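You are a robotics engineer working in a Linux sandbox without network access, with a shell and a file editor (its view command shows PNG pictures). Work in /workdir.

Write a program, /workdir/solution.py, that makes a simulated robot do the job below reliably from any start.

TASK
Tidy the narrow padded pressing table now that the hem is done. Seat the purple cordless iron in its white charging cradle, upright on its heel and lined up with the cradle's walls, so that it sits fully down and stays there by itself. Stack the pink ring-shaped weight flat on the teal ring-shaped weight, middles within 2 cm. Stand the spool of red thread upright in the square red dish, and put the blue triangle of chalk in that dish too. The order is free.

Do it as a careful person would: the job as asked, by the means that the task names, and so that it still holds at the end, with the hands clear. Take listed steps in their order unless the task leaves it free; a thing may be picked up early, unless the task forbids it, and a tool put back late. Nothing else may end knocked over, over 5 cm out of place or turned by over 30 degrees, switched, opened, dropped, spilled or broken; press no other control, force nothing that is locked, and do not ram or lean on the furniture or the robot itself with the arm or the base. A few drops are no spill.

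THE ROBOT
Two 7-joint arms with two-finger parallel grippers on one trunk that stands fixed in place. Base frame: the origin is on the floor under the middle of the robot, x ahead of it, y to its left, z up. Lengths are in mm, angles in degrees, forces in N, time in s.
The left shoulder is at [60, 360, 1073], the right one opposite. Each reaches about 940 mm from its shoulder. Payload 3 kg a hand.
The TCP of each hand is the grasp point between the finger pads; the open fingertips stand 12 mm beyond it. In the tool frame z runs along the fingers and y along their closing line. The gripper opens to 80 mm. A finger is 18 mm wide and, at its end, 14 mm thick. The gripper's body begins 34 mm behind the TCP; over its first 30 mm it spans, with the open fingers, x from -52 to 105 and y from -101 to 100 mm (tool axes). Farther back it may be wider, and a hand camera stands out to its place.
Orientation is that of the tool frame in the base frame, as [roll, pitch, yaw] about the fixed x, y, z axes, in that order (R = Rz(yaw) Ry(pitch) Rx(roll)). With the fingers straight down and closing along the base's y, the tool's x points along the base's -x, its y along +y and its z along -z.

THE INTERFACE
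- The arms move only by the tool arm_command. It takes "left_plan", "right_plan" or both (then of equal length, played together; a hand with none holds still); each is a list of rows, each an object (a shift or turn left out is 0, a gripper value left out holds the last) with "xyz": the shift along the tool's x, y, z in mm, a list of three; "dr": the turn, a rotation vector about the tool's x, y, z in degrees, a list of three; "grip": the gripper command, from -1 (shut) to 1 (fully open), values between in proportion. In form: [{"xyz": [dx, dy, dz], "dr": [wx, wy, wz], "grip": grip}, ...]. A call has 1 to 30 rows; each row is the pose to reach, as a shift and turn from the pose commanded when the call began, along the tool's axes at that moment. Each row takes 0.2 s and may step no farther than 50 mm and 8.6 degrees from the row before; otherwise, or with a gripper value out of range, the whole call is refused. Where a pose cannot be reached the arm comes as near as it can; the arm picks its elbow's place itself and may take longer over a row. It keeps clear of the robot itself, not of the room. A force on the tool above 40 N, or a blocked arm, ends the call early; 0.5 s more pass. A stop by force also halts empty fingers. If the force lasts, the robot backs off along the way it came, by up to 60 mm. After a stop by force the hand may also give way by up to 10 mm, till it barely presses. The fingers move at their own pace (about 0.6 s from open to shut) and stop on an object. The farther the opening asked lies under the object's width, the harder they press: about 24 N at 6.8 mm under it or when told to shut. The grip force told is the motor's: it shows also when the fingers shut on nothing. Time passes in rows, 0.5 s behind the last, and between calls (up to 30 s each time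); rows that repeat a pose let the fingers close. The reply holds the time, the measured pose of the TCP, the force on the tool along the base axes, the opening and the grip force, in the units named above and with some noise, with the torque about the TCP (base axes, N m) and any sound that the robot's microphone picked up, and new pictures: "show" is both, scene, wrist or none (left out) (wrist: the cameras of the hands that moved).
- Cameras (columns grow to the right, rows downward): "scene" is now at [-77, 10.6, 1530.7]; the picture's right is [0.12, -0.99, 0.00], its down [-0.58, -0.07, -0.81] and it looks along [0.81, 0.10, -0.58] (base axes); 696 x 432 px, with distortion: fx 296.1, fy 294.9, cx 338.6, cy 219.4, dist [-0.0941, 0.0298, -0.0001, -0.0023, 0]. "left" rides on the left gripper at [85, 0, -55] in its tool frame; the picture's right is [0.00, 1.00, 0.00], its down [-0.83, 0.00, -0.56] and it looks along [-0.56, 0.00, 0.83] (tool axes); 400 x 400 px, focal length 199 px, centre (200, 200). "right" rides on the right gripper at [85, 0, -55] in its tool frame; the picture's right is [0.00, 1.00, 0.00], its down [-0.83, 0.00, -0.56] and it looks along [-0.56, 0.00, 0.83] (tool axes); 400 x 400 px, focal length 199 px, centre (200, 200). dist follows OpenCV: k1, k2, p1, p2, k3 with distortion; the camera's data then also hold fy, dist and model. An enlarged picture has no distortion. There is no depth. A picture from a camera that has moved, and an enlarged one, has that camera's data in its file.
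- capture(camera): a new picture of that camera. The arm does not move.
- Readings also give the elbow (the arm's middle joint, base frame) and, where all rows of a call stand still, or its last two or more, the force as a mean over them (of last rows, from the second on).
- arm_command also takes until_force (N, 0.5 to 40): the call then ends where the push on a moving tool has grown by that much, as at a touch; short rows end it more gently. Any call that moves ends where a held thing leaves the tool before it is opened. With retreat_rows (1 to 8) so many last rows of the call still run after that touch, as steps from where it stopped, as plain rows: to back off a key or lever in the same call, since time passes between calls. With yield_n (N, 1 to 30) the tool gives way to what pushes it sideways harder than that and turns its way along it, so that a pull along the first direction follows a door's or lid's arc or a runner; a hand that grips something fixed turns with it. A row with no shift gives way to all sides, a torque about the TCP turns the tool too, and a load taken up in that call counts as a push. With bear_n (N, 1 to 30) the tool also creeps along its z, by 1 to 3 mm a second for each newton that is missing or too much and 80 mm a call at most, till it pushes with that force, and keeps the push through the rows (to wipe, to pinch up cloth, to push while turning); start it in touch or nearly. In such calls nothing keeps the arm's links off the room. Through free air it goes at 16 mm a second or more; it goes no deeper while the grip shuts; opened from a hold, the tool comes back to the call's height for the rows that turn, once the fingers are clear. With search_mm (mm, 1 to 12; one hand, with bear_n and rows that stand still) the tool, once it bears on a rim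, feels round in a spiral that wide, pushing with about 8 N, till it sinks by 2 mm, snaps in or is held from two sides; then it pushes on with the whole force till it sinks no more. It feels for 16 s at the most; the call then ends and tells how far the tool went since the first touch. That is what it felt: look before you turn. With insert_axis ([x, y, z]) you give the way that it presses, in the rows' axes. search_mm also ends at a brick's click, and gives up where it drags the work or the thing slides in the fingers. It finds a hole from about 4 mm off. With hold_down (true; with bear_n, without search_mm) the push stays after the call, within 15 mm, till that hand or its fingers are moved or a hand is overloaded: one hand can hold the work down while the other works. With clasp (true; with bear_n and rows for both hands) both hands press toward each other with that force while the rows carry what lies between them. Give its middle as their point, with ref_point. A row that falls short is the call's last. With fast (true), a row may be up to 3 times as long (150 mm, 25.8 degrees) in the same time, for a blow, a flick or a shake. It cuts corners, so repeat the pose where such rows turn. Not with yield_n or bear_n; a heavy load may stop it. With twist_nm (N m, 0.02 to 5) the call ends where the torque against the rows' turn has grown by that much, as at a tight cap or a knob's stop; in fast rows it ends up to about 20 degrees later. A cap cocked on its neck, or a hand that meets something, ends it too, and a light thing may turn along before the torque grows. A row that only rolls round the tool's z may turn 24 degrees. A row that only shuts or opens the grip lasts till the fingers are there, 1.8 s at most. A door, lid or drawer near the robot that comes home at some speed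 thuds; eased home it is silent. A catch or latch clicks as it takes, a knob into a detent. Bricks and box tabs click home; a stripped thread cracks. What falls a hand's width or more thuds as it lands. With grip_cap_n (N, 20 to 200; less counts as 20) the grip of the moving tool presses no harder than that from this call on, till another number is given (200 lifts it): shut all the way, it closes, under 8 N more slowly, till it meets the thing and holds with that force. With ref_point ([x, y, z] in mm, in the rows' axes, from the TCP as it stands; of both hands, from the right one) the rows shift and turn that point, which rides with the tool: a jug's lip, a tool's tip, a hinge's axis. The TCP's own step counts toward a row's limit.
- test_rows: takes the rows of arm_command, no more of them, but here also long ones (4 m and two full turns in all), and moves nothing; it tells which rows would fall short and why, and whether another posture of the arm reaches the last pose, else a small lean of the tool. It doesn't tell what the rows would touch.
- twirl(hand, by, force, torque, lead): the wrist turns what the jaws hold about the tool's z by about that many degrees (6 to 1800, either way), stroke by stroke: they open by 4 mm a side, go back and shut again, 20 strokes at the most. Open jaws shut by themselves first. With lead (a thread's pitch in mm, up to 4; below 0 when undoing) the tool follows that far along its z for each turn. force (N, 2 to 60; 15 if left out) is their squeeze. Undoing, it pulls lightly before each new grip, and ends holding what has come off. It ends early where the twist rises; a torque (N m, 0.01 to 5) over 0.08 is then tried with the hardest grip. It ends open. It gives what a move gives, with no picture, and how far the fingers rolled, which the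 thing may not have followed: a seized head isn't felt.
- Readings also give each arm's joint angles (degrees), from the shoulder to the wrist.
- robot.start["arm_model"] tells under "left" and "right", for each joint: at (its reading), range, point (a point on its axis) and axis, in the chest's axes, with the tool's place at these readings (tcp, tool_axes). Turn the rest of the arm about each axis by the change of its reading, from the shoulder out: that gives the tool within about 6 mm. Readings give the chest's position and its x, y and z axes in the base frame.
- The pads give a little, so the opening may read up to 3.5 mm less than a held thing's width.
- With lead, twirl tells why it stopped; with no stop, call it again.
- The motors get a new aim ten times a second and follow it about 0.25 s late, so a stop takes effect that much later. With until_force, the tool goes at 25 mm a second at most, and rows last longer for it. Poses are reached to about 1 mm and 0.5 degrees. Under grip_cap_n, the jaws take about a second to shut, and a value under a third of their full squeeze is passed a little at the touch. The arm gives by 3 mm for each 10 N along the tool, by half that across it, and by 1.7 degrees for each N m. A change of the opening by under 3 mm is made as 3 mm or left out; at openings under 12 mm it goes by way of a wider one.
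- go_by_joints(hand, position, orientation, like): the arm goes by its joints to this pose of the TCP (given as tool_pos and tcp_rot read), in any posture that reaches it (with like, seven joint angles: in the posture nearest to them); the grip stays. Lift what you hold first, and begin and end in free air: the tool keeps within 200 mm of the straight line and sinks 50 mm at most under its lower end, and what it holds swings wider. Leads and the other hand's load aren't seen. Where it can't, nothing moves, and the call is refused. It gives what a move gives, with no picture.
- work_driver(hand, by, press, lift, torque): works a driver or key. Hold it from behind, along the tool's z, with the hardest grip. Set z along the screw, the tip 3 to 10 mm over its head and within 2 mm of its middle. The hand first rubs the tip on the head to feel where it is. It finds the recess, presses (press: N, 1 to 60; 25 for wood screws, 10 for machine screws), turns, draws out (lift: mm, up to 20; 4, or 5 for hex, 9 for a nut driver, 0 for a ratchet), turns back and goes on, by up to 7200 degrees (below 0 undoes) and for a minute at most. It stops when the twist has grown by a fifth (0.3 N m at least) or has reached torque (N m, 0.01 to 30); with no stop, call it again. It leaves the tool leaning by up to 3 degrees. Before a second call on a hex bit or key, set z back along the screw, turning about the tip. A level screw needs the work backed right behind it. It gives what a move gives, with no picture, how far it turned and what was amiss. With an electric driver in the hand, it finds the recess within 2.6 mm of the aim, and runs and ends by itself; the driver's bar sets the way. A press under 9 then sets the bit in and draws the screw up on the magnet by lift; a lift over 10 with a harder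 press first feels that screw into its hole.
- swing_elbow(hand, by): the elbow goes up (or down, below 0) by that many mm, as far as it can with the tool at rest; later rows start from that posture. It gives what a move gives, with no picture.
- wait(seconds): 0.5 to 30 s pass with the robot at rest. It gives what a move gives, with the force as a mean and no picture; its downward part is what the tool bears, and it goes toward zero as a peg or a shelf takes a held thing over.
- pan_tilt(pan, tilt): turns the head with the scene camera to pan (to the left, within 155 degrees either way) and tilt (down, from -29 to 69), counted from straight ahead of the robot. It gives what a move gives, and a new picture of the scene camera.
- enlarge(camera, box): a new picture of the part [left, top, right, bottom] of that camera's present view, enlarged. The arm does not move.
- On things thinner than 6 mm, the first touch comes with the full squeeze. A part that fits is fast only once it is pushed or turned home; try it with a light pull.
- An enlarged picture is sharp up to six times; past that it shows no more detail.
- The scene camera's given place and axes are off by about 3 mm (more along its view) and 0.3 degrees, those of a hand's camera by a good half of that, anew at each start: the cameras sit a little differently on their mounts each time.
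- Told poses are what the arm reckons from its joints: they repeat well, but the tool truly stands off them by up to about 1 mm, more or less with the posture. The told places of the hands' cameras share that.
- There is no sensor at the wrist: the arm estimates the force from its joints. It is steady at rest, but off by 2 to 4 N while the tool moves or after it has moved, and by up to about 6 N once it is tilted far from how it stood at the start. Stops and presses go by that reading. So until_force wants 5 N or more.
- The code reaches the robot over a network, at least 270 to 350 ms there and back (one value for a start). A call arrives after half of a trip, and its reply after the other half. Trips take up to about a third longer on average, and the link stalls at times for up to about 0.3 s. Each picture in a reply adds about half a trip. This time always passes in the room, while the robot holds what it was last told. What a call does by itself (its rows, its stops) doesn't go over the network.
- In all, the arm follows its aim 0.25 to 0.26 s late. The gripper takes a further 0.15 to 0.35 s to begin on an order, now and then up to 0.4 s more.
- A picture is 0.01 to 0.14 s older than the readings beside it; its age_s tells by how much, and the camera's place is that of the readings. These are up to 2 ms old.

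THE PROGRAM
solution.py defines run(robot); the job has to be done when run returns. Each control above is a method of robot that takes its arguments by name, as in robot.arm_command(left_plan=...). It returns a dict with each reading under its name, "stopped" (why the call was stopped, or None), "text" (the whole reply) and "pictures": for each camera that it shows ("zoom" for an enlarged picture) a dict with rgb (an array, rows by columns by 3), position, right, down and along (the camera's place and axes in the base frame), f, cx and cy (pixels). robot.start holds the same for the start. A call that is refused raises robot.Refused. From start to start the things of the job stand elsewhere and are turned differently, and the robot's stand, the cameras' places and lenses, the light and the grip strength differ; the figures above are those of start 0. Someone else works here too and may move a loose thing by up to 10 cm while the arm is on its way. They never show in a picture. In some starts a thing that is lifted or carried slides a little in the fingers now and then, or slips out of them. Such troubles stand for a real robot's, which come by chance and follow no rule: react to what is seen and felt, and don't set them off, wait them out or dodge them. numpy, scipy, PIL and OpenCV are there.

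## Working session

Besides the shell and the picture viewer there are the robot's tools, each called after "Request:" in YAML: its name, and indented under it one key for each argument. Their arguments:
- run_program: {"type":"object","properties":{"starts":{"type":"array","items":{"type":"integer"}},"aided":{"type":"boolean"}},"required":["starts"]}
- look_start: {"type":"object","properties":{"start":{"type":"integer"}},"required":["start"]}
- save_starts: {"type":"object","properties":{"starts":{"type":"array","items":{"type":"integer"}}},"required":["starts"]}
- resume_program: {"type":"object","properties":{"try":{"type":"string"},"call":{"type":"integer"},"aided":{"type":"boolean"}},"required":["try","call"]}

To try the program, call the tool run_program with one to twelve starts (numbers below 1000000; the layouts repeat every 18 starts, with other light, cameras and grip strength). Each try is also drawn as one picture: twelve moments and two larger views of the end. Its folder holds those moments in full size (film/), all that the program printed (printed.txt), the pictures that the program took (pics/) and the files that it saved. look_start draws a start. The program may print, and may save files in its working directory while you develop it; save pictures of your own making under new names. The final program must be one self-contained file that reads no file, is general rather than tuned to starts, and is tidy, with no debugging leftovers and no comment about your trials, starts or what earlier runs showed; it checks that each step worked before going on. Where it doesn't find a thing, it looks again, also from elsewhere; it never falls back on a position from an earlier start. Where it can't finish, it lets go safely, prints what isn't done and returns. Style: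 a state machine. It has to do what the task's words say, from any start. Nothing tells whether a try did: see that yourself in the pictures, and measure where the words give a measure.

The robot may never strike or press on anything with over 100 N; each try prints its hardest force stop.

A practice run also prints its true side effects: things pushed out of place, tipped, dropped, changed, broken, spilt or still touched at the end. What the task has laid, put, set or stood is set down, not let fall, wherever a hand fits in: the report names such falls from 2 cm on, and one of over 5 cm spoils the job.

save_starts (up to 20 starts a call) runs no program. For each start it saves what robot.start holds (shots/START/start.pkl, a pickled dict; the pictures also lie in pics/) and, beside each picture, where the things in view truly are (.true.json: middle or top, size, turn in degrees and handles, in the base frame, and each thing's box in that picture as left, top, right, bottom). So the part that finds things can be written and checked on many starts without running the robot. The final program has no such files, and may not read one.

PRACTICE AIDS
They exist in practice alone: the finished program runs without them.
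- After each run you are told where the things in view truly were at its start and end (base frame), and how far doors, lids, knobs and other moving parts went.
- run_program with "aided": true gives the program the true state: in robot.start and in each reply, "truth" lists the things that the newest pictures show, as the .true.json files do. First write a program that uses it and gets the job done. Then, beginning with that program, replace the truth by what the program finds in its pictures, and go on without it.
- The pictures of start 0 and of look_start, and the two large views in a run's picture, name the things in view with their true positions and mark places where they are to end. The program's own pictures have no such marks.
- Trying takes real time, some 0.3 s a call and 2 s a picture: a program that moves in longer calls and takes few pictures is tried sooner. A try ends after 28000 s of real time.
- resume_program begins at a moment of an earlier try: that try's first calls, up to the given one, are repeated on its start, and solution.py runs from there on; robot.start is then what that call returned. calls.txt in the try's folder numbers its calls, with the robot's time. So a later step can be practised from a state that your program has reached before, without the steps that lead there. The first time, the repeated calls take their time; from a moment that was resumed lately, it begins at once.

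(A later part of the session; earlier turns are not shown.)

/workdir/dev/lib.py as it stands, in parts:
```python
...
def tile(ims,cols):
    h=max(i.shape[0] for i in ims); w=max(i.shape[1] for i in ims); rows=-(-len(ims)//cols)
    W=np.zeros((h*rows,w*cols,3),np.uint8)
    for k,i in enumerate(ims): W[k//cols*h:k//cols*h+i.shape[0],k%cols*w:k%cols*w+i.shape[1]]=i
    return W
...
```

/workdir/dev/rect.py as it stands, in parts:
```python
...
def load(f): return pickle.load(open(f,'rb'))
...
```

```bash
cd /workdir/dev; cat src/d_job.py; cat wrap.py; cat lib.py
```

```text
# ------------------------------------------------------------------ planning

@dataclass
class Step:
    thing: str
    base: str          # what it is put in or on
    words: str
    seat: float        # height of its foot above the table once it is there
    opening: float     # of the fingers on the way in
    widths: tuple      # range of the opening that shows a good hold
    stops: tuple       # distances before the grasp at which the hand looks
    leeway: float      # how far the thing may lie off the planned grasp
    attempts: int = 0


def steps():
    """The iron goes first, as it stands in the way; the chalk before the spool, as the palm needs the room."""
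    return [Step('iron', 'cradle', 'seat the iron in its cradle', 30, 62, (50, 59), (110, 48, 22, 0), 2.0),
            Step('chalk', 'dish', 'put the chalk in the dish', 4, 54, (32, 43), (100, 40, 0), 4.0),
            Step('spool', 'dish', 'stand the spool in the dish', 4, 60, (23, 35), (100, 40, 0), 4.0),
            Step('pink ring', 'teal ring', 'stack the pink ring on the teal ring', 14, 80, (55, 68), (100, 40, 0), 4.0)]


def hand_points(opening):
    """Points all over the hand, its camera and the wrist, in the tool frame."""
    def block(xs, ys, zs):
        axes = [np.linspace(low, high, 2 + int((high - low) / 10)) for low, high in (xs, ys, zs)]
        return np.stack(np.meshgrid(*axes), -1).reshape(-1, 3)

    return np.vstack([solid.edges[:, :3] for solid in hand_solids(opening)[:4]] + [
        block((-20, 20), (-102, 102), (-35, -34)), block((-32, 32), (-102, 102), (-100, -48)),
        block((20, 105), (-22, 22), (-75, -36)), block((-52, -20), (-22, 22), (-75, -50)),
        level(circle(58), *range(-260, -99, 20)), block((55, 92), (-30, 30), (-200, -110))])


def clearance(points, known, without):
    """Least distance between these points and the known things."""
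    gaps = [solid.distance(moved(inverse(pose), points[points[:, 2] < pose[2, 3] + (SHAPES[name].top or 250) + 30]))
            for name, pose in known.items() if name not in without for solid in SHAPES[name].solids]
    return min([30.0] + [gap.min() for gap in gaps if len(gap)])


def grasps(name):
    """The tool's possible poses in the thing's own frame."""
    if name == 'iron':   # across the sole and the body, one finger in the handle's loop
        return [shift((-22, -16 * side, 128)) @ pointing(90 * side, 8) for side in (1, -1)]
    if name == 'chalk':   # from a flat side to the corner opposite
        return [turn(Z * corner) @ placed(0, 3.7, 14, flip) @ DOWN for corner in (0, 120, 240) for flip in (0, 180)]
    return [placed(0, 0, 42 if name == 'spool' else 15, yaw) @ DOWN for yaw in range(0, 360, 10)]


def goals(step, known):
    """The poses in which the thing may be set down."""
    base = known[step.base] @ shift(Z * step.seat)
    if step.thing == 'iron':   # the sole stands out on one side, so the play lies on the other
        return [base @ turn(Z * yaw) @ shift(X * 3) for yaw in (0, 180)]
    if step.thing == 'chalk':
        return [base @ turn(Z * yaw) @ shift((x, -3.7, 0)) @ turn(Z * corner)
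                for yaw in (0, 90, 180, 270) for x in (-14, 14) for corner in (0, 120, 240)]
    if step.thing == 'spool':
        foot = level(circle(15.5, 16), 4)
        spots = [base @ shift((x, y, 0)) for x in range(-22, 23, 2) for y in range(-22, 23, 2)]
        base = max(spots, key=lambda spot: clearance(moved(spot, foot), known, ('spool', 'iron', 'cradle')))
    return [base @ turn(Z * yaw) for yaw in range(0, 360, 10)]


def is_done(step, known):
    if step.thing not in known or step.base not in known:
        return False
    local = inverse(known[step.thing]) @ known[step.base]
    if abs(local[2, 3] + step.seat) > 3 or local[2, 2] < 0.99:
        return False
    if step.thing == 'iron':
        return -7.5 < local[0, 3] < 0.3 and abs(local[1, 3]) < 9 and abs(wrapped(yaw_of(local), 180)) < 6
    if step.thing == 'pink ring':
        return norm(local[:2, 3]) < 12
    return np.abs(inverse(local)[:2, 3]).max() < 31


def around(pose, reach):
    return tuple((value - reach, value + reach) for value in pose[:2, 3])


# ------------------------------------------------------------------ the job

SURE = 0.4       # least score of a match that is believed
ATTEMPTS = 5     # for each step


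class Job:
    """A state machine: each state is a method that returns the next state."""

    def __init__(self, robot):
        self.robot = robot
        readings = dict(robot.start)
        self.arms = [Arm(robot, side, readings) for side in ('right', 'left')]
        self.steps = steps()
        self.known = {}            # name -> pose of the things that stand on the table
        self.step = self.arm = None
        self.grasp = None          # the tool's planned pose in the thing's frame
        self.held = None           # the held thing's pose in the tool frame
        self.origin = None         # where it was picked up
        self.goal = None           # where it is to be set down
        self.putting_back = False
        self.corrections = 0

    def run(self):
        state = self.survey
        while state:
            try:
                state = state()
            except (Trouble, self.robot.Refused) as trouble:
                print(f'{state.__name__}: {trouble}')
                state = self.finish if state == self.recover else self.recover

    # -------------------------------------------------------------- keeping track of things

    def screens(self, name):
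        screens = [(pose, SHAPES[other].solids) for other, pose in self.known.items() if other != name]
        if self.held is not None and name != self.step.thing:
            screens.append((self.arm.tool @ self.held, SHAPES[self.step.thing].solids))
        return screens

    def find(self, view, name, thorough=True):
        """The thing's pose in this view, or None."""
        shape, screens, last = SHAPES[name], self.screens(name), self.known.get(name)
        matches = [] if last is None else [view.fit(shape, [last], screens)]
        if thorough or not matches or matches[0].score < SURE + 0.1:
            matches += view.search(shape, ZONE, screens)
        best = max(matches, key=lambda match: match.score)
        return best.pose if best.score >= SURE else None

    def note(self, view, wanted):
        """Updates the wanted things, and the others where they have moved. Returns the names of those seen."""
        seen = set()
        for name in SHAPES:
            if self.held is not None and name == self.step.thing:
                continue
            pose = self.find(view, name, name in wanted)
            if pose is None:
                continue
            seen.add(name)
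            last = self.known.get(name)
            if last is not None and SHAPES[name].period:
                spin = yaw_of(inverse(last) @ pose)
                pose = pose @ turn(Z * (wrapped(spin, SHAPES[name].period) - spin))
            if last is None or name in wanted or apart(last, pose) > 8:
                self.known[name] = pose
        return seen

    def views(self, name):
        """Views in which a thing may show, from the handiest on."""
        (x0, x1), (y0, y1) = ZONE
        zones = [around(self.known[name], 130)] if name in self.known else []
        zones += [((x, x + 420), (y0 + 60, y1 - 60)) for x in (x1 - 420, x0)]
        picture = self.robot.capture(camera='scene')['pictures']['scene']
        for zone in zones:
            yield enlarged(self.robot, 'scene', picture, zone)
        for arm in self.arms[::-1]:
            for zone in zones:
                x, y = np.mean(zone, 1)
                arm.move(placed(np.clip(x - 40, 400, 600), y + 60 * arm.sign, 1235) @ DOWN)
                yield arm.view(zone)
            arm.park()

    def look(self, *wanted):
        return self.note(self.arm.view(), wanted)

    def check_hold(self):
        low, high = self.step.widths
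        if not low <= self.arm.width <= high:
            self.held = None
            raise Trouble(f'the {self.step.thing} is not in the fingers (opening {self.arm.width:.0f} mm)')

    def measure_hold(self, view):
        """Follows the held thing where it has slid or swung between the pads."""
        tool = self.arm.tool
        freedom = np.array([np.r_[tool[:3, 0], 0, 0, 0], np.r_[tool[:3, 2], 0, 0, 0], np.r_[0, 0, 0, tool[:3, 1]]])
        match = view.fit(SHAPES[self.step.thing], [tool @ self.held], [], freedom)
        if match.score >= SURE:
            self.held = inverse(tool) @ match.pose

    def correct(self, reason):
        self.corrections += 1
        if self.corrections > 10:
            raise Trouble(reason)

    # -------------------------------------------------------------- choosing poses

    def awkwardness(self, tool):
        """Grows as the wrist turns away from its easy middle."""
        if tool[2, 0] > 0.7:
            return abs(heading(tool[:3, 2])) / 10
        yaw = heading(-tool[:3, 0])
        outward = heading(tool[:3, 3] - self.arm.shoulder[:3, 3])
        return abs(yaw) / 25 + (100 if abs(yaw - outward) > 140 else 0)

    def best(self, options, opening, without, bias=lambda option: 0.0):
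        """Of (option, tool pose) pairs, the one that leaves the hand most room at the least twist."""
        points = hand_points(opening)
        rated = []
        for option, tool in options:
            cost = self.awkwardness(tool)
            if cost < 100:
                room = clearance(moved(tool, points), self.known, without)
                rated.append((min(room, 14) - cost + bias(tool), room, option))
        if not rated or max(room for _, room, _ in rated) < 1:
            raise Trouble('there is no room for the hand')
        return max(rated, key=lambda entry: entry[0] - 100 * (entry[1] < 1))[2]

    def plan_grasp(self):
        step, pose = self.step, self.known[self.step.thing]
        now = self.arm.tool
        self.grasp = self.best([(grasp, pose @ grasp) for grasp in grasps(step.thing)], step.opening, [step.thing],
                               lambda tool: -norm(rotvec(inverse(now) @ tool)) / 50)
        return pose @ self.grasp

    def plan_goal(self):
        step, now = self.step, self.arm.tool
        if self.putting_back:
            self.goal = self.origin
            return
        options = [(goal, goal @ inverse(self.held)) for goal in goals(step, self.known)]
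        options = [(goal, tool) for goal, tool in options if norm(rotvec(inverse(now) @ tool)) < 120]
        self.goal = self.best(options, self.arm.width + 7, [step.base] if step.thing == 'iron' else [],
                              lambda tool: -norm(rotvec(inverse(now) @ tool)) / 25)

    def hover_height(self, start, end):
        """The least rise above both ends at which the load passes over all that lies between them."""
        shape = SHAPES[self.step.thing]
        points = np.vstack([hand_points(self.arm.width)[::2], moved(self.held, shape.points)])
        for height in np.arange(max(start[2, 3], end[2, 3] + 20), end[2, 3] + 130, 5):
            a, b = (shift(Z * (height - pose[2, 3])) @ pose for pose in (start, end))
            path = np.vstack([moved(between(a, b, share), points) for share in np.linspace(0, 1, 14)])
            if clearance(path[path[:, 2] < TABLE + 75], self.known, []) > 10 and clearance(path, self.known, []) > 0:
                return height
        raise Trouble('the way is blocked')

    # -------------------------------------------------------------- states

    def survey(self):
        """Looks the table over with the hands out of the way, and takes up the first step that is not done."""
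        for arm in self.arms:
            arm.park()
        picture = self.robot.pan_tilt(pan=0, tilt=45)['pictures']['scene']
        seen = self.note(enlarged(self.robot, 'scene', picture, ZONE), ())
        for step in self.steps:
            if step.attempts >= ATTEMPTS:
                continue
            for name in (step.thing, step.base):
                if name not in seen:
                    for view in self.views(name):
                        seen |= self.note(view, ())
                        if name in seen:
                            break
                    else:
                        self.known.pop(name, None)
                    for arm in self.arms:
                        arm.park()
            if not is_done(step, self.known):
                step.attempts += 1
                if step.thing in seen and step.base in seen:
                    return self.begin(step)
                print(f'survey: cannot see the {step.thing if step.thing not in seen else step.base}')
        return self.finish

    def begin(self, step):
        self.step, self.corrections, self.putting_back = step, 0, False
        if step.thing == 'iron':
            return self.sight_cradle
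        places = [self.known[step.thing], self.known[step.base]]
        self.arm = min(self.arms, key=lambda arm: max(abs(apart(arm.shoulder, place) - 520) for place in places))
        return self.approach

    def sight_cradle(self):
        """Measures the cradle with the hand that will seat the iron, which then hides it."""
        start = backed(self.plan_grasp(), 150)
        beside = (inverse(start) @ self.known['cradle'])[1, 3]
        self.arm.swing(shift(Z * 120) @ start, 'level')
        self.arm.move(shift(Z * 50) @ start @ shift((0, beside, 30)))
        if 'cradle' not in self.note(self.arm.view(around(self.known['cradle'], 110)), ['cradle']):
            raise Trouble('the hand does not see the cradle')
        return self.approach

    def approach(self):
        """Brings the open hand before the thing and looks whether it is where it was."""
        step = self.step
        tool = self.plan_grasp()
        self.arm.move(backed(tool, step.stops[0]))
        if abs(self.arm.width - step.opening) > 2:
            self.arm.grip(step.opening)
        if step.thing not in self.look(step.thing):
            raise Trouble(f'the hand does not see the {step.thing}')
        if apart(self.plan_grasp(), tool) > 15:
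            self.correct(f'the {step.thing} does not keep its place')
            return self.approach
        return self.reach

    def reach(self):
        """Closes in stop by stop; backs out if the thing has moved or the hand meets something."""
        step, arm = self.step, self.arm
        arm.move(backed(self.known[step.thing] @ self.grasp, step.stops[0]))
        for distance in step.stops[1:]:
            tool = self.known[step.thing] @ self.grasp
            blocked = arm.feel(backed(tool, distance), 7)
            if not blocked and step.thing in self.look(step.thing):
                miss = inverse(tool) @ self.known[step.thing] @ self.grasp
                if abs(miss[1, 3]) < step.leeway and norm(miss[:3, 3]) < 5 and norm(rotvec(miss)) < 2.5 * step.leeway:
                    continue
            arm.move(backed(arm.tool, step.stops[0] - distance), 25)
            self.correct(f'the hand cannot get round the {step.thing}')
            return self.approach
        return self.grip

    def grip(self):
        step, arm = self.step, self.arm
        arm.grip(0)
        self.check_hold()
        self.held = inverse(self.grasp)
        self.known.pop(step.thing)
        self.origin = arm.tool @ self.held
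        self.measure_hold(arm.view())
        return self.carry

    def carry(self):
        """Carries the thing to above its goal, then looks at the goal and the hold again."""
        arm = self.arm
        self.plan_goal()
        start, end = arm.tool, self.goal @ inverse(self.held)
        height = self.hover_height(start, end)
        for pose in (start, end):
            above = shift(Z * (height - pose[2, 3])) @ pose
            if norm(above[:3, 3] - arm.tool[:3, 3]) > 0.5:
                try:
                    arm.move(above, 25)
                finally:
                    self.check_hold()
        view = arm.view()
        self.measure_hold(view)
        self.note(view, [self.step.base] if self.step.thing != 'iron' else [])
        self.plan_goal()
        if apart(self.goal @ inverse(self.held), end) > 5:
            self.correct(f'the {self.step.base} does not keep its place')
            return self.carry
        return self.lower

    def lower(self):
        """Sets the thing down by touch and makes sure that it has come to rest at the right height."""
        arm = self.arm
        end = self.goal @ inverse(self.held)
        above = shift(Z * (arm.tool[2, 3] - end[2, 3])) @ end
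        arm.move(above, 10)
        touched = arm.feel(shift(-Z * 8) @ end)
        self.check_hold()
        view = arm.view()
        self.measure_hold(view)
        if not self.putting_back:
            self.note(view, [self.step.base] if self.step.thing != 'iron' else [])
            self.plan_goal()
        miss = (arm.tool @ self.held - self.goal)[:3, 3]
        if touched and abs(miss[2]) < 5 and norm(miss[:2]) < 7:
            return self.release
        arm.move(above, 15)
        self.correct(f'the {self.step.thing} does not go down in its place')
        return self.carry

    def release(self):
        step, arm = self.step, self.arm
        self.known[step.thing], self.held = self.goal, None
        arm.grip(arm.width + 7 if step.thing == 'chalk' else step.opening)
        arm.move(backed(arm.tool, step.stops[0]), 20)
        return self.inspect

    def inspect(self):
        """Measures from close by how the thing has come to rest."""
        self.look(self.step.thing, self.step.base)
        return self.survey

    def recover(self):
        """Puts back what the hand holds, and clears the table."""
        arm = self.arm
        if self.held is not None:
            if not self.putting_back:
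                self.putting_back, self.corrections = True, 0
                return self.carry
            arm.feel(shift(Z * (TABLE - 5 - (arm.tool @ self.held)[2, 3])) @ arm.tool)
            self.held = None
        if arm and apart(arm.tool, arm.home) > 10:
            arm.grip(self.step.opening)
            arm.move(backed(arm.tool, 100), 20)
        for arm in self.arms:
            arm.park()
        return self.survey

    def finish(self):
        undone = [step.words for step in self.steps if not is_done(step, self.known)]
        print('Not done: ' + '; '.join(undone) if undone else 'All done.')


def run(robot):
    Job(robot).run()


# ================= dev wrapper
import hashlib, json, time as _time
_NAMES={'cordless iron':'iron','iron charging base':'cradle','red sorting dish':'dish','tailors chalk':'chalk','thread spool':'spool'}
class _Spy:
    def __init__(s,robot):
        s._r=robot; s.start=robot.start; s.Refused=robot.Refused; s.T={}; s.raw={}; s.log=[]; s.job=None; s.state=''; s.n=0; s.t=0; s.inview=set(); s.upd(robot.start)
    def upd(s,r):
        s.t=r.get('time',s.t)
        if 'truth' in r and r.get('pictures'):
            ws=[t for t in r['truth'] if t['name']=='pattern weight']; s.inview=set()
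            for t in r['truth']:
                n=_NAMES.get(t['name'])
                if t['name']=='pattern weight':
                    if len(ws)==2: n=['pink ring','teal ring'][ws.index(t)]
                    elif 'teal ring' in s.T and 'pink ring' in s.T:
                        n=min(['pink ring','teal ring'],key=lambda k:norm(s.T[k][:3,3]+[0,0,7]-t['centre']))
                        j=s.job
                        if j and j.step and j.step.thing=='pink ring' and norm(s.T['teal ring'][:3,3]+[0,0,7]-t['centre'])>3 and j.held is not None and t['centre'][2]>906: n='pink ring'
                    else: n='pink ring'
                if n is None: continue
                s.inview.add(n)
                if n=='cradle': P=placed(*t.get('top',t.get('centre'))[:2],897,t['yaw'])
                else:
                    P=placed(*t['centre'][:2],t['centre'][2]-{'iron':125,'dish':12,'chalk':4,'spool':26}.get(n,7),t['yaw'])
                    if n=='chalk': P=P@shift([0,-3.7,0])
                j=s.job; held=j is not None and j.held is not None and j.step.thing==n
                if n in s.T and not held and not (j and j.step and j.step.thing==n and s.state in('release','inspect')) and (norm(P[:3,3]-s.T[n][:3,3])>3 or abs(t.get('tilt',0)-s.raw[n].get('tilt',0))>3):
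                    print('  ## moved',n,s.raw[n].get('centre'),s.raw[n]['yaw'],'->',t.get('centre'),t['yaw'],'tilt',t.get('tilt'),'in',s.state)
                s.T[n]=P; s.raw[n]=t
                if held:
                    c=moved(inverse(j.arm.tool),t['centre'])
                    if s.state=='grip' or s.c0 is None: s.c0=c
                    if norm(c-s.c0)>2.5 or t['tilt']>2: print('  ## in hand',n,np.round(c-s.c0,1),'tilt',t['tilt'],'w',j.arm.width,'in',s.state)
        for cam,p in (r.get('pictures') or {}).items():
            j=s.job
            e={'md5':hashlib.md5(np.ascontiguousarray(p['rgb']).tobytes()).hexdigest(),'cam':cam,'state':s.state,'call':s.n,'t':s.t,
               'T':{k:v.tolist() for k,v in s.T.items()},'raw':dict(s.raw),'inview':list(s.inview)}
            if j and j.step:
                e.update(thing=j.step.thing,side=j.arm.side,tool=j.arm.tool.tolist(),width=j.arm.width,held=None if j.held is None else j.held.tolist(),known={k:v.tolist() for k,v in j.known.items()})
            s.log.append(e)
    c0=None
    def __getattr__(s,k):
        f=getattr(s._r,k)
        def g(**kw):
            s.n+=1; r=f(**kw); s.upd(r)
            if r.get('stopped') and s.state not in('lower',): print('  stop',s.n,s.state,r['stopped'])
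            if 'sound' in r.get('text','').lower() or 'heard' in r.get('text','').lower(): print('  snd',s.n,s.state,[l for l in r['text'].split('\n') if 'sound' in l.lower() or 'heard' in l.lower()])
            return r
        return g
def _err(n,P,T):
    d=inverse(T)@P; per=SHAPES[n].period
    if not per: return np.r_[P[:3,3]-T[:3,3],0]
    return np.r_[d[:3,3],wrapped(yaw_of(d),per)]
def run(robot):
    spy=_Spy(robot); job=Job(spy); spy.job=job; trail=[]
    def traced(name):
        f=getattr(job,name)
        def g():
            spy.state=name; trail.append(name[:4]+str(spy.n))
            if name=='survey': print('[%d %.0fs]'%(spy.n,spy.t),' '.join(trail)); trail.clear()
            return f()
        g.__name__=name; setattr(job,name,g)
    for name in STATES: traced(name)
    find=job.find
    def spyfind(view,name,*a,**k):
        if USE_TRUTH:
            if name not in spy.inview: return None
            P=spy.T[name].copy(); P[2,3]=TABLE+min((0,4,14,30),key=lambda h:abs(P[2,3]-TABLE-h))
            return P
        P=find(view,name,*a,**k)
        if P is not None and name in spy.T:
            e=_err(name,P,spy.T[name])
            if norm(e[:3])>9 or abs(e[3])>12: print('  !! wrong',name,np.round(e,1),spy.state,spy.n)
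        return P
    job.find=spyfind
    if USE_TRUTH: job.measure_hold=lambda view:None
    try: job.run()
    finally:
        json.dump(spy.log,open('log.json','w'))
        print('calls',spy.n,'time',spy.t,'cpu %.0f'%_time.process_time())
import glob,json,pickle,time,sys,os
import numpy as np,cv2
for f in ('a_geom','b_see'): exec(open(f'/workdir/dev/src/{f}.py').read())
def loadpic(png):
    d=json.load(open(png[:-4]+'.json')); d={k:(np.array(v) if isinstance(v,list) else v) for k,v in d.items()}
    d['rgb']=cv2.imread(png)[:,:,::-1].copy(); return d
NAMES={'cordless iron':'iron','iron charging base':'cradle','red sorting dish':'dish','tailors chalk':'chalk','thread spool':'spool'}
def true_poses(things,prev=None):
    out={}; ws=[t for t in things if t['name']=='pattern weight']
    for t in things:
        n=NAMES.get(t['name'])
        if t['name']=='pattern weight':
            if len(ws)==2: n=['pink ring','teal ring'][ws.index(t)]
            elif prev and 'pink ring' in prev and 'teal ring' in prev: n=min(['pink ring','teal ring'],key=lambda k:np.linalg.norm(prev[k][:3,3]+[0,0,7]-t['centre']))
            else: n='pink ring'
        if n is None: continue
        if n=='cradle': out[n]=placed(*t.get('top',t.get('centre'))[:2],897,t['yaw']); continue
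        h={'iron':125,'dish':12.5,'chalk':4,'spool':26}.get(n,7)
        P=placed(*t['centre'][:2],t['centre'][2]-h,t['yaw'])
        if n=='chalk': P=P@shift([0,-3.7,0])
        out[n]=P
    return out
def tool_of(pic):
    C=np.eye(4); C[:3,:3]=np.column_stack([pic['right'],pic['down'],pic['along']]); C[:3,3]=pic['position']
    M=np.eye(4); M[:3,:3]=np.array([[0,1,0],[-0.8261,0,-0.5635],[-0.5635,0,0.8261]]).T; M[:3,3]=[85,0,-55]
    return C@inverse(M)
def overlay(view,items,screens=[],s=3,box=None):
    im=cv2.resize(view.picture['rgb'][:,:,::-1],None,fx=s,fy=s,interpolation=cv2.INTER_CUBIC)
    for shape,pose,col in items:
        p,n,l,_=view.contour(shape,pose,screens)
        for u,nn,ll in zip(view.pixels(p),n,l):
            t=np.array([-nn[1],nn[0]])*ll*0.25
            cv2.line(im,tuple(np.rint(((u-t)*s-.5)*16).astype(int)),tuple(np.rint(((u+t)*s-.5)*16).astype(int)),col,1,cv2.LINE_AA,4)
    if box is not None: im=im[int(box[1]*s):int(box[3]*s),int(box[0]*s):int(box[2]*s)]
    return im
def err(n,P,T):
    d=(inverse(T)@P); per=SHAPES[n].period
    return np.r_[d[:3,3],wrapped(yaw_of(d),per) if per else 0]
def tile(ims,cols):
    h=max(i.shape[0] for i in ims); w=max(i.shape[1] for i in ims); rows=-(-len(ims)//cols)
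    W=np.zeros((h*rows,w*cols,3),np.uint8)
    for k,i in enumerate(ims): W[k//cols*h:k//cols*h+i.shape[0],k%cols*w:k%cols*w+i.shape[1]]=i
    return W
import hashlib
def dataset(pattern):
    out=[]
    for d in sorted(glob.glob('/workdir/runs/'+pattern)):
        if not os.path.exists(d+'/log.json'): continue
        cache=d+'/md5.json'
        if not os.path.exists(cache): json.dump({hashlib.md5(cv2.imread(f)[:,:,::-1].copy().tobytes()).hexdigest():f for f in glob.glob(d+'/pics/*.png')},open(cache,'w'))
        M=json.load(open(cache))
        for e in json.load(open(d+'/log.json')):
            if e['md5'] not in M: continue
            e['png']=M[e['md5']]; e['run']=os.path.basename(d); e['T']={k:np.array(v) for k,v in e['T'].items()}
            for k in ('tool','held'):
                if e.get(k) is not None: e[k]=np.array(e[k])
            if 'known' in e: e['known']={k:np.array(v) for k,v in e['known'].items()}
            out.append(e)
    return out
def view_of(e):
    pic=loadpic(e['png']); hand='tool' in e and np.linalg.norm(pic['position']-e['tool'][:3,3])<110
    return View(pic,[(e['tool'],hand_solids(e['width']))] if hand else [])
def others(e,n): return [(P,SHAPES[k].solids) for k,P in e['T'].items() if k!=n]
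```

```bash
cd /workdir; ls; ls runs; ls runs/011_start16 runs/011_start16/pics | head -100; cat dev/calib_iron.py; cat dev/mont.py; cat dev/kin.py | head -60
```

```text
dev
pics
runs
shots
solution.py
start0
002_start0
003_start0
004_start3
005_start3
006_start0
006_start3
007_start9
008_start0
009_start3
009_start4
009_start5
009_start6
009_start7
009_start8
010_start1
010_start2
011_start10
011_start11
011_start12
011_start13
011_start14
011_start15
011_start16
011_start17
011_start18
011_start3
011_start5
011_start9
runs/011_start16:
calls.txt
film
film.png
log.json
md5.json
pics
printed.txt
solution.py

runs/011_start16/pics:
000_left.json
000_left.png
000_right.json
000_right.png
000_scene.json
000_scene.png
003_scene.json
003_scene.png
004_zoom.json
004_zoom.png
008_right.json
008_right.png
009_zoom.json
009_zoom.png
012_right.json
012_right.png
016_right.json
016_right.png
019_right.json
019_right.png
021_right.json
021_right.png
024_right.json
024_right.png
028_right.json
028_right.png
030_right.json
030_right.png
035_right.json
035_right.png
039_right.json
039_right.png
043_right.json
043_right.png
047_right.json
047_right.png
049_right.json
049_right.png
053_right.json
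053_right.png
055_right.json
055_right.png
059_right.json
059_right.png
061_right.json
061_right.png
065_right.json
065_right.png
068_right.json
068_right.png
072_right.json
072_right.png
075_right.json
075_right.png
079_right.json
079_right.png
081_right.json
081_right.png
085_right.json
085_right.png
088_right.json
088_right.png
092_right.json
092_right.png
095_right.json
095_right.png
099_right.json
099_right.png
101_right.json
101_right.png
105_right.json
105_right.png
exec(open('/workdir/dev/lib.py').read())
np.set_printoptions(suppress=True,linewidth=220,precision=1)
P0=dict(
 sole=[-49,-43, 40,11, 44,88, 29.5,189, 250],
 skirt=[-44,-24, 2.5, 38,3, 42,89, 28,187, 246],
 slab=[-22.5,5, 4, 35,5, 38.5,91, 26,185, 243],
 pillar=[3,19,157, 31,19,171, 28,17,178, 3,12,222],
 rear=[3,32,33, 38,30,33, 3,26,62, 30,20,52],
 heel=[-20,44,35,1,32,4],
 handle=[31,50, 38,120, 36,165, 24,192, 11.5])
LIM=dict(sole=[0.5,1,1,2,1,2,1.5,3,2],skirt=[0,1.5,1.5,2,2,2,2,2,3,3],slab=[1.5,1.5,3,3,3,3,4,4,5,4],pillar=[2,3,3,3,3,3,4,4,5,2,7,5],rear=[0,4,3,3,4,3,0,6,6,5,6,6],heel=[2,2,2,1,2,2],handle=[3,3,3,8,4,8,5,8,0.6])
def blayer(x0,x1,b,o):
    o=np.array(o,float); ins=o-np.array([[b,-b]]+[[b,0]]*(len(o)-2)+[[0,b*1.5]])
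    return np.vstack([layer(x0+b,x1-b,o),layer(x0,x1,ins)])
def build(P):
    s=P['sole']; k=P['skirt']; b=P['slab']; h=P['heel']; d=P['handle']
    so=lambda v:[(v[0],v[1]),(v[2],v[3]),(v[4],v[5]),(1,v[6])]
    S=[layer(s[0],s[1],so(s[2:])),blayer(k[0],k[1],k[2],so(k[3:])),blayer(b[0],b[1],b[2],so(b[3:])),
       mirrored(np.reshape(P['pillar'],(-1,3))),mirrored(np.reshape(P['rear'],(-1,3)))]
    c=((h[0]+h[1])/2,0); w=h[1]-h[0]
    S.append(np.vstack([level(oblong(w,2*h[2],6)+c,h[3]+h[5],h[4]-h[5]),level(oblong(w-2*h[5],2*h[2]-2*h[5],4)+c,h[3],h[4])]))
    ax=np.reshape(d[:8],(4,2)); 
    for i in range(3):
        pts=[level(circle(d[8],12)+(x,0),z) for x,z in ax[i:i+2]]
        S.append(np.vstack(pts+[[(ax[j][0]*.3+ax[m][0]*.7,0,ax[j][1]*.3+ax[m][1]*.7)] for j,m in ((i-1,i),(i+2,i+1)) if 0<=j<4]))
    sh=SHAPES['iron']
    return Shape([Solid(p,smooth=True) for p in S],360,colour='purple',skin=sh.skin,core=sh.core)
if __name__=='__main__':
    D=[e for e in dataset(sys.argv[1]) if e.get('thing')=='iron' and e['cam']==e['side'] and e['state'] in('approach','reach','grip','inspect') and e['raw']['iron']['tilt']==0 and 'iron' in e['inview'] and e['call']<40]
    by={}
    for e in D: by.setdefault(e['run'],[]).append(e)
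    D=[e for i,(r,l) in enumerate(by.items()) for j,e in enumerate(l[:6]) if (i+j)%2==0]
    print(len(D))
    P=json.load(open('dev/iron.json')) if os.path.exists('dev/iron.json') else P0
    V=[view_of(e) for e in D]; sharp=[v.edges for v in V]; poses=[e['T']['iron'] for e in D]; SC=[[(e['T'][k],SHAPES[k].solids) for k in ('spool','cradle')] for e in D]
    def score(sh,blur):
        t=0
        for v,p,sc in zip(V,poses,SC):
            pts,n,l,_=v.contour(sh,p,sc if p[2,3]>920 else [])
            t+=((v.profiles(pts,n,np.zeros(1))[:,0]-0.15)@l)/600
        return t/len(V)
    for rnd,(blur,step) in enumerate([(2.0,1.0),(1.5,1.0),(1.0,0.5),(0.6,0.5),(0.5,0.25)][int(sys.argv[2]):]):
        sh=build(P)
        for v,s in zip(V,sharp): v.edges=s
        fits=[v.fit(sh,[e['T']['iron']],sc,np.eye(6)[[0,1,2]],steps=(0.6,0.25)) for v,e,sc in zip(V,D,SC)]
        E=np.array([m.pose[:3,3]-e['T']['iron'][:3,3] for m,e in zip(fits,D)]); print('mean',E.mean(0),'sd',E.std(0),'edges %.2f'%np.mean([m.edges for m in fits]),flush=True)
        off={r:np.median([x for x,e in zip(E,D) if e['run']==r],0) for r in by}; mean=np.mean(list(off.values()),0)
        poses=[shift(off[e['run']]-mean)@e['T']['iron'] for e in D]
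        for v,s in zip(V,sharp): v.edges=cv2.GaussianBlur(s,(0,0),blur)*(1+blur/2)
        best=score(sh,blur)
        for k in P:
            for i in range(len(P[k])):
                for sg in (1,-1):
                    ok=False
                    for _ in range(4):
                        Q={a:list(b) for a,b in P.items()}; Q[k][i]=round(Q[k][i]+sg*step,2)
                        if abs(Q[k][i]-P0[k][i])>LIM[k][i]+1e-6 or (k in('skirt','slab') and i==2 and Q[k][i]<0.5) or (k=='heel' and i==5 and Q[k][i]<0.5): break
                        s=score(build(Q),blur)
                        if s>best+2e-4: best=s; P=Q; ok=True
                        else: break
                    if ok: break
        print(rnd,'%.3f'%best,P,flush=True); json.dump(P,open('dev/iron.json','w'))
import sys
from PIL import Image, ImageDraw
def mont(files,out,cols=3,size=None):
    ims=[Image.open(f).convert('RGB') for f in files]
    if size: ims=[i.resize((size,int(i.height*size/i.width)),Image.LANCZOS) for i in ims]
    w=max(i.width for i in ims); h=max(i.height for i in ims)
    rows=(len(ims)+cols-1)//cols
    W=Image.new('RGB',(w*cols,h*rows))
    for k,i in enumerate(ims):
        W.paste(i,((k%cols)*w,(k//cols)*h)); ImageDraw.Draw(W).text(((k%cols)*w+3,(k//cols)*h+3),'/'.join(files[k].split('/')[-3:]),fill=(255,255,0))
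    W.save(out)
if __name__=='__main__':
    mont(sys.argv[4:],sys.argv[1],int(sys.argv[2]),int(sys.argv[3]) or None)
import sys,pickle
sys.path.insert(0,'/workdir/dev')
from base import *
from scipy.optimize import least_squares
class Kin:
    def __init__(s,start,h):
        m=start['arm_model'][h]; s.at=np.array(m['at']); s.rng=np.array(m['range']); 
        s.pt=np.array(m['point'])+start['chest position']; s.ax=np.array(m['axis']); s.ax/=np.linalg.norm(s.ax,axis=1)[:,None]
        s.tcp=np.array(m['tcp'])+start['chest position']; s.R=rpy(start[h+'_tcp_rot'])
    def fk(s,q,pts=False):
        R=np.eye(3); t=np.zeros(3); P=[]
        for i in range(7):
            P.append(R@s.pt[i]+t)
            Q=Rot.from_rotvec(s.ax[i]*np.radians(q[i]-s.at[i])).as_matrix()
            t=t+R@(s.pt[i]-Q@s.pt[i]); R=R@Q
        if pts: return R@s.tcp+t,R@s.R,np.array(P)
        return R@s.tcp+t,R@s.R
    def ik(s,p,R,q0,w=0.02):
        def f(q):
            a,A=s.fk(q); return np.r_[a-p,300*Rot.from_matrix(A@R.T).as_rotvec(),w*(q-q0)]
        r=least_squares(f,np.clip(q0,s.rng[:,0]+1,s.rng[:,1]-1),bounds=(s.rng[:,0],s.rng[:,1]))
        return r.x,np.linalg.norm(r.fun[:6])
```

View /workdir/start0/pics/000_scene.png

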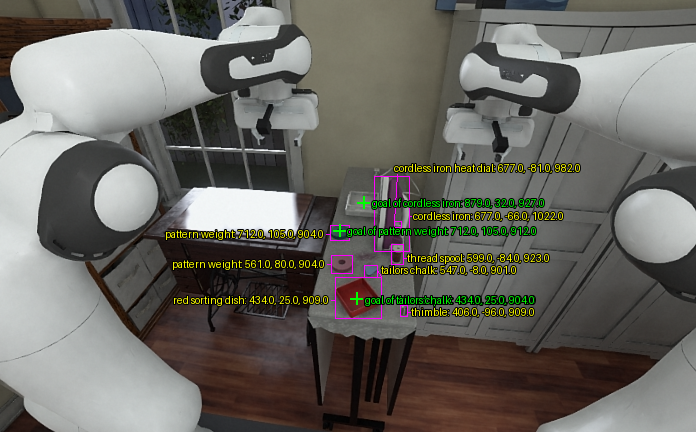

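```bash
cd /workdir; P=runs/011_start16/pics; python3 dev/mont.py /tmp/m.png 4 400 $P/004_zoom.png $P/008_right.png $P/009_zoom.png $P/012_right.png $P/016_right.png $P/019_right.png $P/021_right.png $P/024_right.png $P/028_right.png $P/030_right.png $P/035_right.png $P/039_right.png; ls runs/002_start0 runs/008_start0 runs/002_start0/pics
```

```text
runs/002_start0:
calls.txt
film
film.png
l_cradle.pkl
l_cradle_z.pkl
pics
printed.txt
r_front.pkl
r_front0.pkl
r_front_z.pkl
r_side.pkl
r_side2.pkl
r_side2_z.pkl
r_side_z.pkl
s2.pkl
s_all.pkl
s_cradle.pkl
s_iron.pkl
solution.py

runs/002_start0/pics:
000_left.json
000_left.png
000_right.json
000_right.png
000_scene.json
000_scene.png
001_zoom.json
001_zoom.png
002_zoom.json
002_zoom.png
003_zoom.json
003_zoom.png
006_left.json
006_left.png
007_zoom.json
007_zoom.png
014_right.json
014_right.png
016_right.json
016_right.png
017_zoom.json
017_zoom.png
021_right.json
021_right.png
022_zoom.json
022_zoom.png
024_right.json
024_right.png
025_zoom.json
025_zoom.png
027_scene.json
027_scene.png

runs/008_start0:
calls.txt
chalk.pkl
chalk_z.pkl
dish.pkl
dish_z.pkl
film
film.png
hand.pkl
i_handle.pkl
i_handle2.pkl
i_handle2_z.pkl
i_handle3.pkl
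i_handle3_z.pkl
i_handle_z.pkl
i_near.pkl
i_near2.pkl
i_near2_z.pkl
i_near3.pkl
i_near3_z.pkl
i_near4.pkl
i_near4_z.pkl
i_near_z.pkl
i_sole.pkl
i_sole2.pkl
i_sole2_z.pkl
i_sole_z.pkl
pics
printed.txt
solution.py
spool.pkl
spool_z.pkl
thimble.pkl
thimble_z.pkl
weight.pkl
weight_z.pkl
```

View /tmp/m.png

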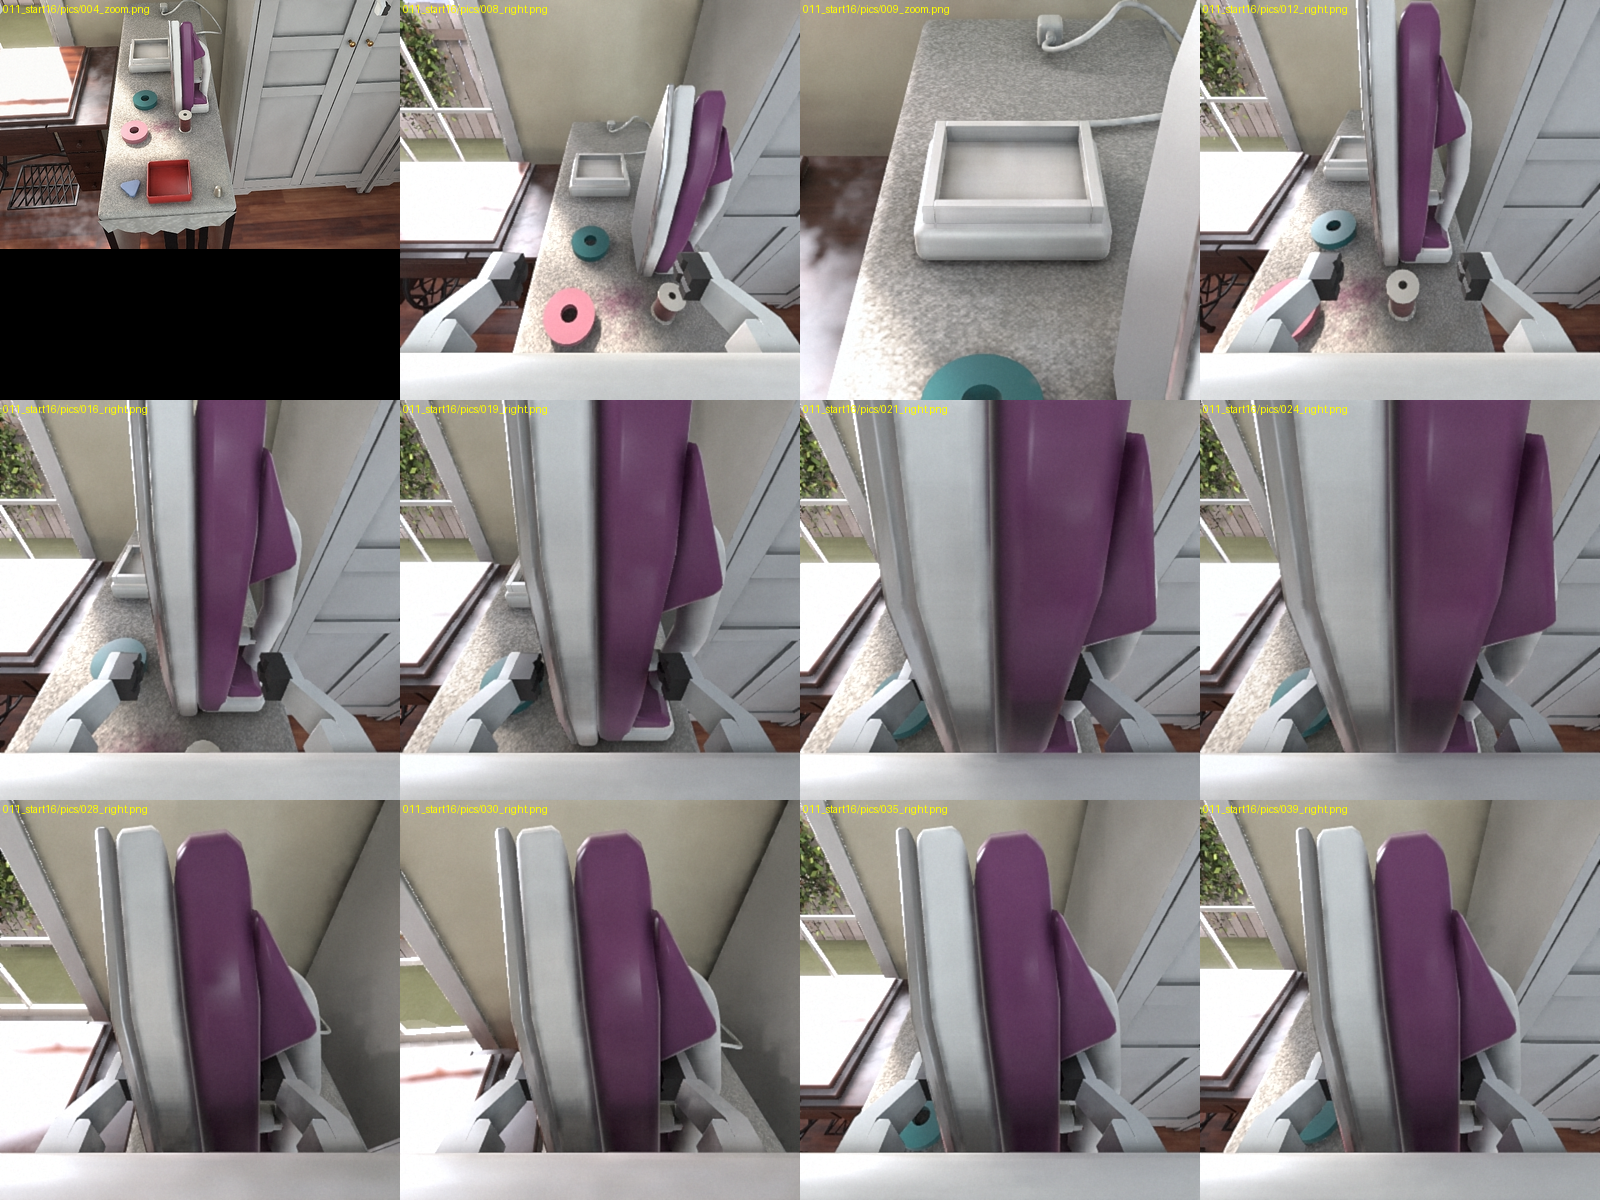

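```bash
cd /workdir; cat > /tmp/v1.py <<'E'
exec(open('/workdir/dev/lib.py').read())
ims=[]
for f in ['008_start0/i_near_z','008_start0/i_near2_z','008_start0/i_near3_z','008_start0/i_near4_z','008_start0/i_sole_z','008_start0/i_sole2_z','002_start0/r_front_z','002_start0/r_side_z']:
    p=pickle.load(open(f'runs/{f}.pkl','rb')); print(f,p['rgb'].shape,np.round(p['position']),np.round(p['along'],2),round(p['f']))
    im=p['rgb'][:,:,::-1]; s=480/max(im.shape[:2]); ims.append(cv2.resize(im,None,fx=s,fy=s,interpolation=cv2.INTER_AREA))
cv2.imwrite('/tmp/m.png',tile(ims,4))
E
python3 /tmp/v1.py; grep -h "gripper_width\|grip" runs/011_start12/calls.txt | head -5; python3 - <<'E'
import json,glob
for d in sorted(glob.glob('/workdir/runs/011_*/log.json')):
    L=json.load(open(d)); print(d.split('/')[-2],[(e['thing'][:4],e['width']) for e in L if e['state']=='grip'])
print(L[-1]['raw'])
E
```

```text
011_start10 [('iron', 54.5), ('chal', 37.0), ('spoo', 30.9), ('pink', 63.7)]
011_start11 [('iron', 54.0), ('chal', 37.2), ('spoo', 30.4), ('pink', 59.0)]
011_start12 [('iron', 54.1), ('chal', 36.4), ('spoo', 28.9), ('pink', 63.9)]
011_start13 [('iron', 54.1), ('chal', 37.0), ('spoo', 31.0), ('pink', 63.7)]
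011_start14 [('iron', 54.0), ('chal', 36.1), ('spoo', 29.1), ('pink', 62.7)]
011_start15 [('iron', 54.0), ('chal', 36.5), ('spoo', 31.2), ('pink', 63.1), ('pink', 63.1)]
011_start16 [('iron', 53.9)]
011_start17 [('iron', 54.1), ('chal', 35.9), ('spoo', 27.1), ('pink', 59.0)]
011_start18 [('iron', 54.1), ('chal', 36.5), ('spoo', 28.8), ('pink', 62.9)]
011_start3 [('iron', 54.1), ('iron', 54.1)]
011_start5 [('iron', 54.0), ('chal', 37.5), ('spoo', 28.8), ('pink', 63.8)]
011_start9 [('iron', 54.1), ('chal', 35.8), ('spoo', 26.9), ('pink', 62.7)]
{'iron': {'name': 'cordless iron', 'centre': [797.0, 76.0, 1052.0], 'size': [98.0, 88.0, 250.0], 'yaw': -85.0, 'tilt': 0, 'foot_top_z': [927.0, 1177.0], 'handles': [[800.0, 41.0, 1027.0]]}, 'cradle': {'name': 'iron charging base', 'top': [797.0, 81.0, 927.0], 'size': [96.0, 88.0], 'yaw': -86.0}, 'pink ring': {'name': 'pattern weight', 'centre': [653.0, 75.0, 918.0], 'size': [64.0, 64.0, 14.0], 'yaw': 79.0, 'tilt': 0, 'foot_top_z': [911.0, 925.0]}, 'teal ring': {'name': 'pattern weight', 'centre': [653.0, 75.0, 904.0], 'size': [64.0, 64.0, 14.0], 'yaw': -101.0, 'tilt': 0, 'foot_top_z': [897.0, 911.0]}, 'spool': {'name': 'thread spool', 'centre': [376.0, 26.0, 927.0], 'size': [31.0, 27.0, 52.0], 'yaw': 174.0, 'tilt': 0, 'foot_top_z': [901.0, 953.0]}, 'dish': {'name': 'red sorting dish', 'centre': [361.0, 7.0, 909.0], 'size': [90.0, 90.0, 25.0], 'yaw': -86.0, 'tilt': 0, 'foot_top_z': [897.0, 922.0]}, 'chalk': {'name': 'tailors chalk', 'centre': [344.0, 1.0, 905.0], 'size': [41.0, 38.0, 8.0], 'yaw': 124.0, 'tilt': 0, 'foot_top_z': [901.0, 909.0]}}Traceback (most recent call last):
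  File "/tmp/v1.py", line 4, in <module>
    p=pickle.load(open(f'runs/{f}.pkl','rb')); print(f,p['rgb'].shape,np.round(p['position']),np.round(p['along'],2),round(p['f']))
                                                       ~^^^^^^^
KeyError: 'rgb'
```

View /tmp/m.png

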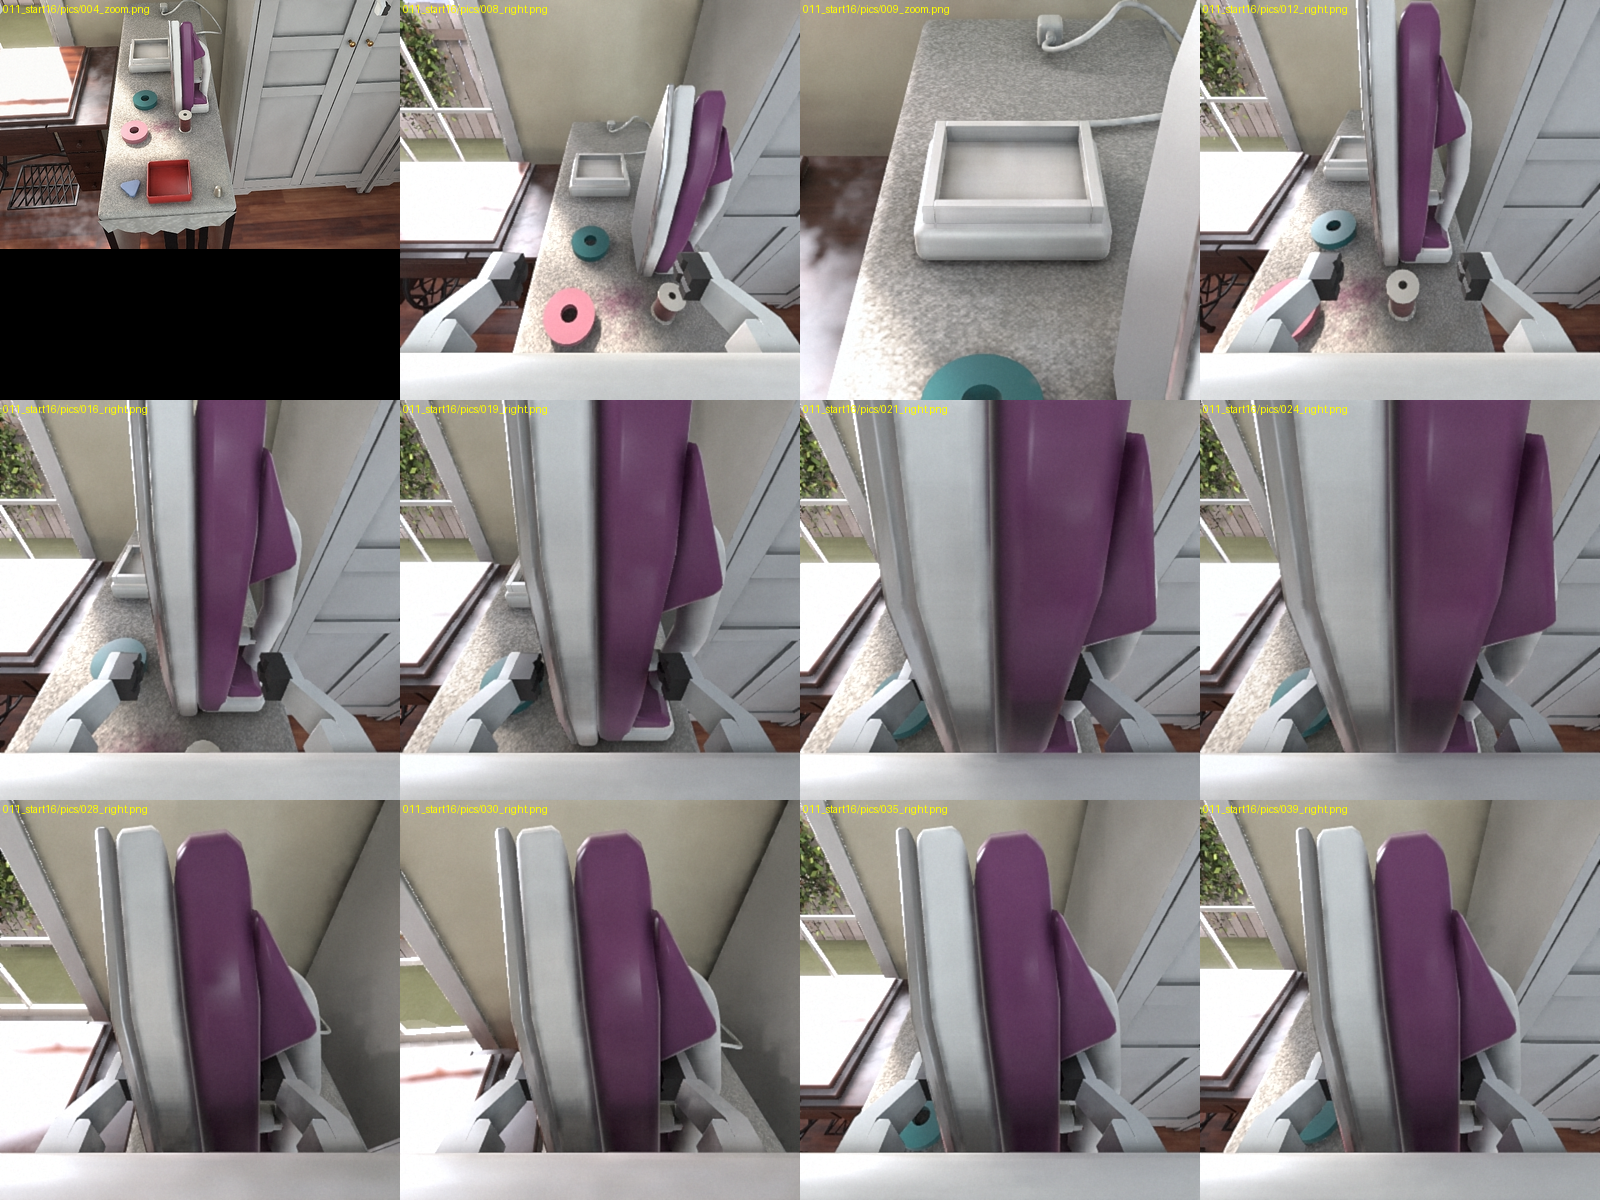

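```bash
cd /workdir; cat > /tmp/v1.py <<'E'
exec(open('/workdir/dev/lib.py').read())
def pk(f):
    p=pickle.load(open(f'runs/{f}.pkl','rb'))
    return p if 'rgb' in p else list(p['pictures'].values())[0]
ims=[]
for f in ['008_start0/i_near_z','008_start0/i_near2_z','008_start0/i_near3_z','008_start0/i_near4_z','008_start0/i_sole_z','008_start0/i_sole2_z','002_start0/r_front_z','002_start0/r_side_z']:
    p=pk(f); print(f,p['rgb'].shape,np.round(p['position']),np.round(p['along'],2),round(p['f']))
    im=p['rgb'][:,:,::-1]; s=480/max(im.shape[:2]); ims.append(cv2.resize(im,None,fx=s,fy=s,interpolation=cv2.INTER_AREA))
cv2.imwrite('/tmp/m2.png',tile(ims,4))
E
python3 /tmp/v1.py
```

```text
Traceback (most recent call last):
  File "/tmp/v1.py", line 7, in <module>
    p=pk(f); print(f,p['rgb'].shape,np.round(p['position']),np.round(p['along'],2),round(p['f']))
  File "/tmp/v1.py", line 4, in pk
    return p if 'rgb' in p else list(p['pictures'].values())[0]
                                     ~^^^^^^^^^^^^
KeyError: 'pictures'
```

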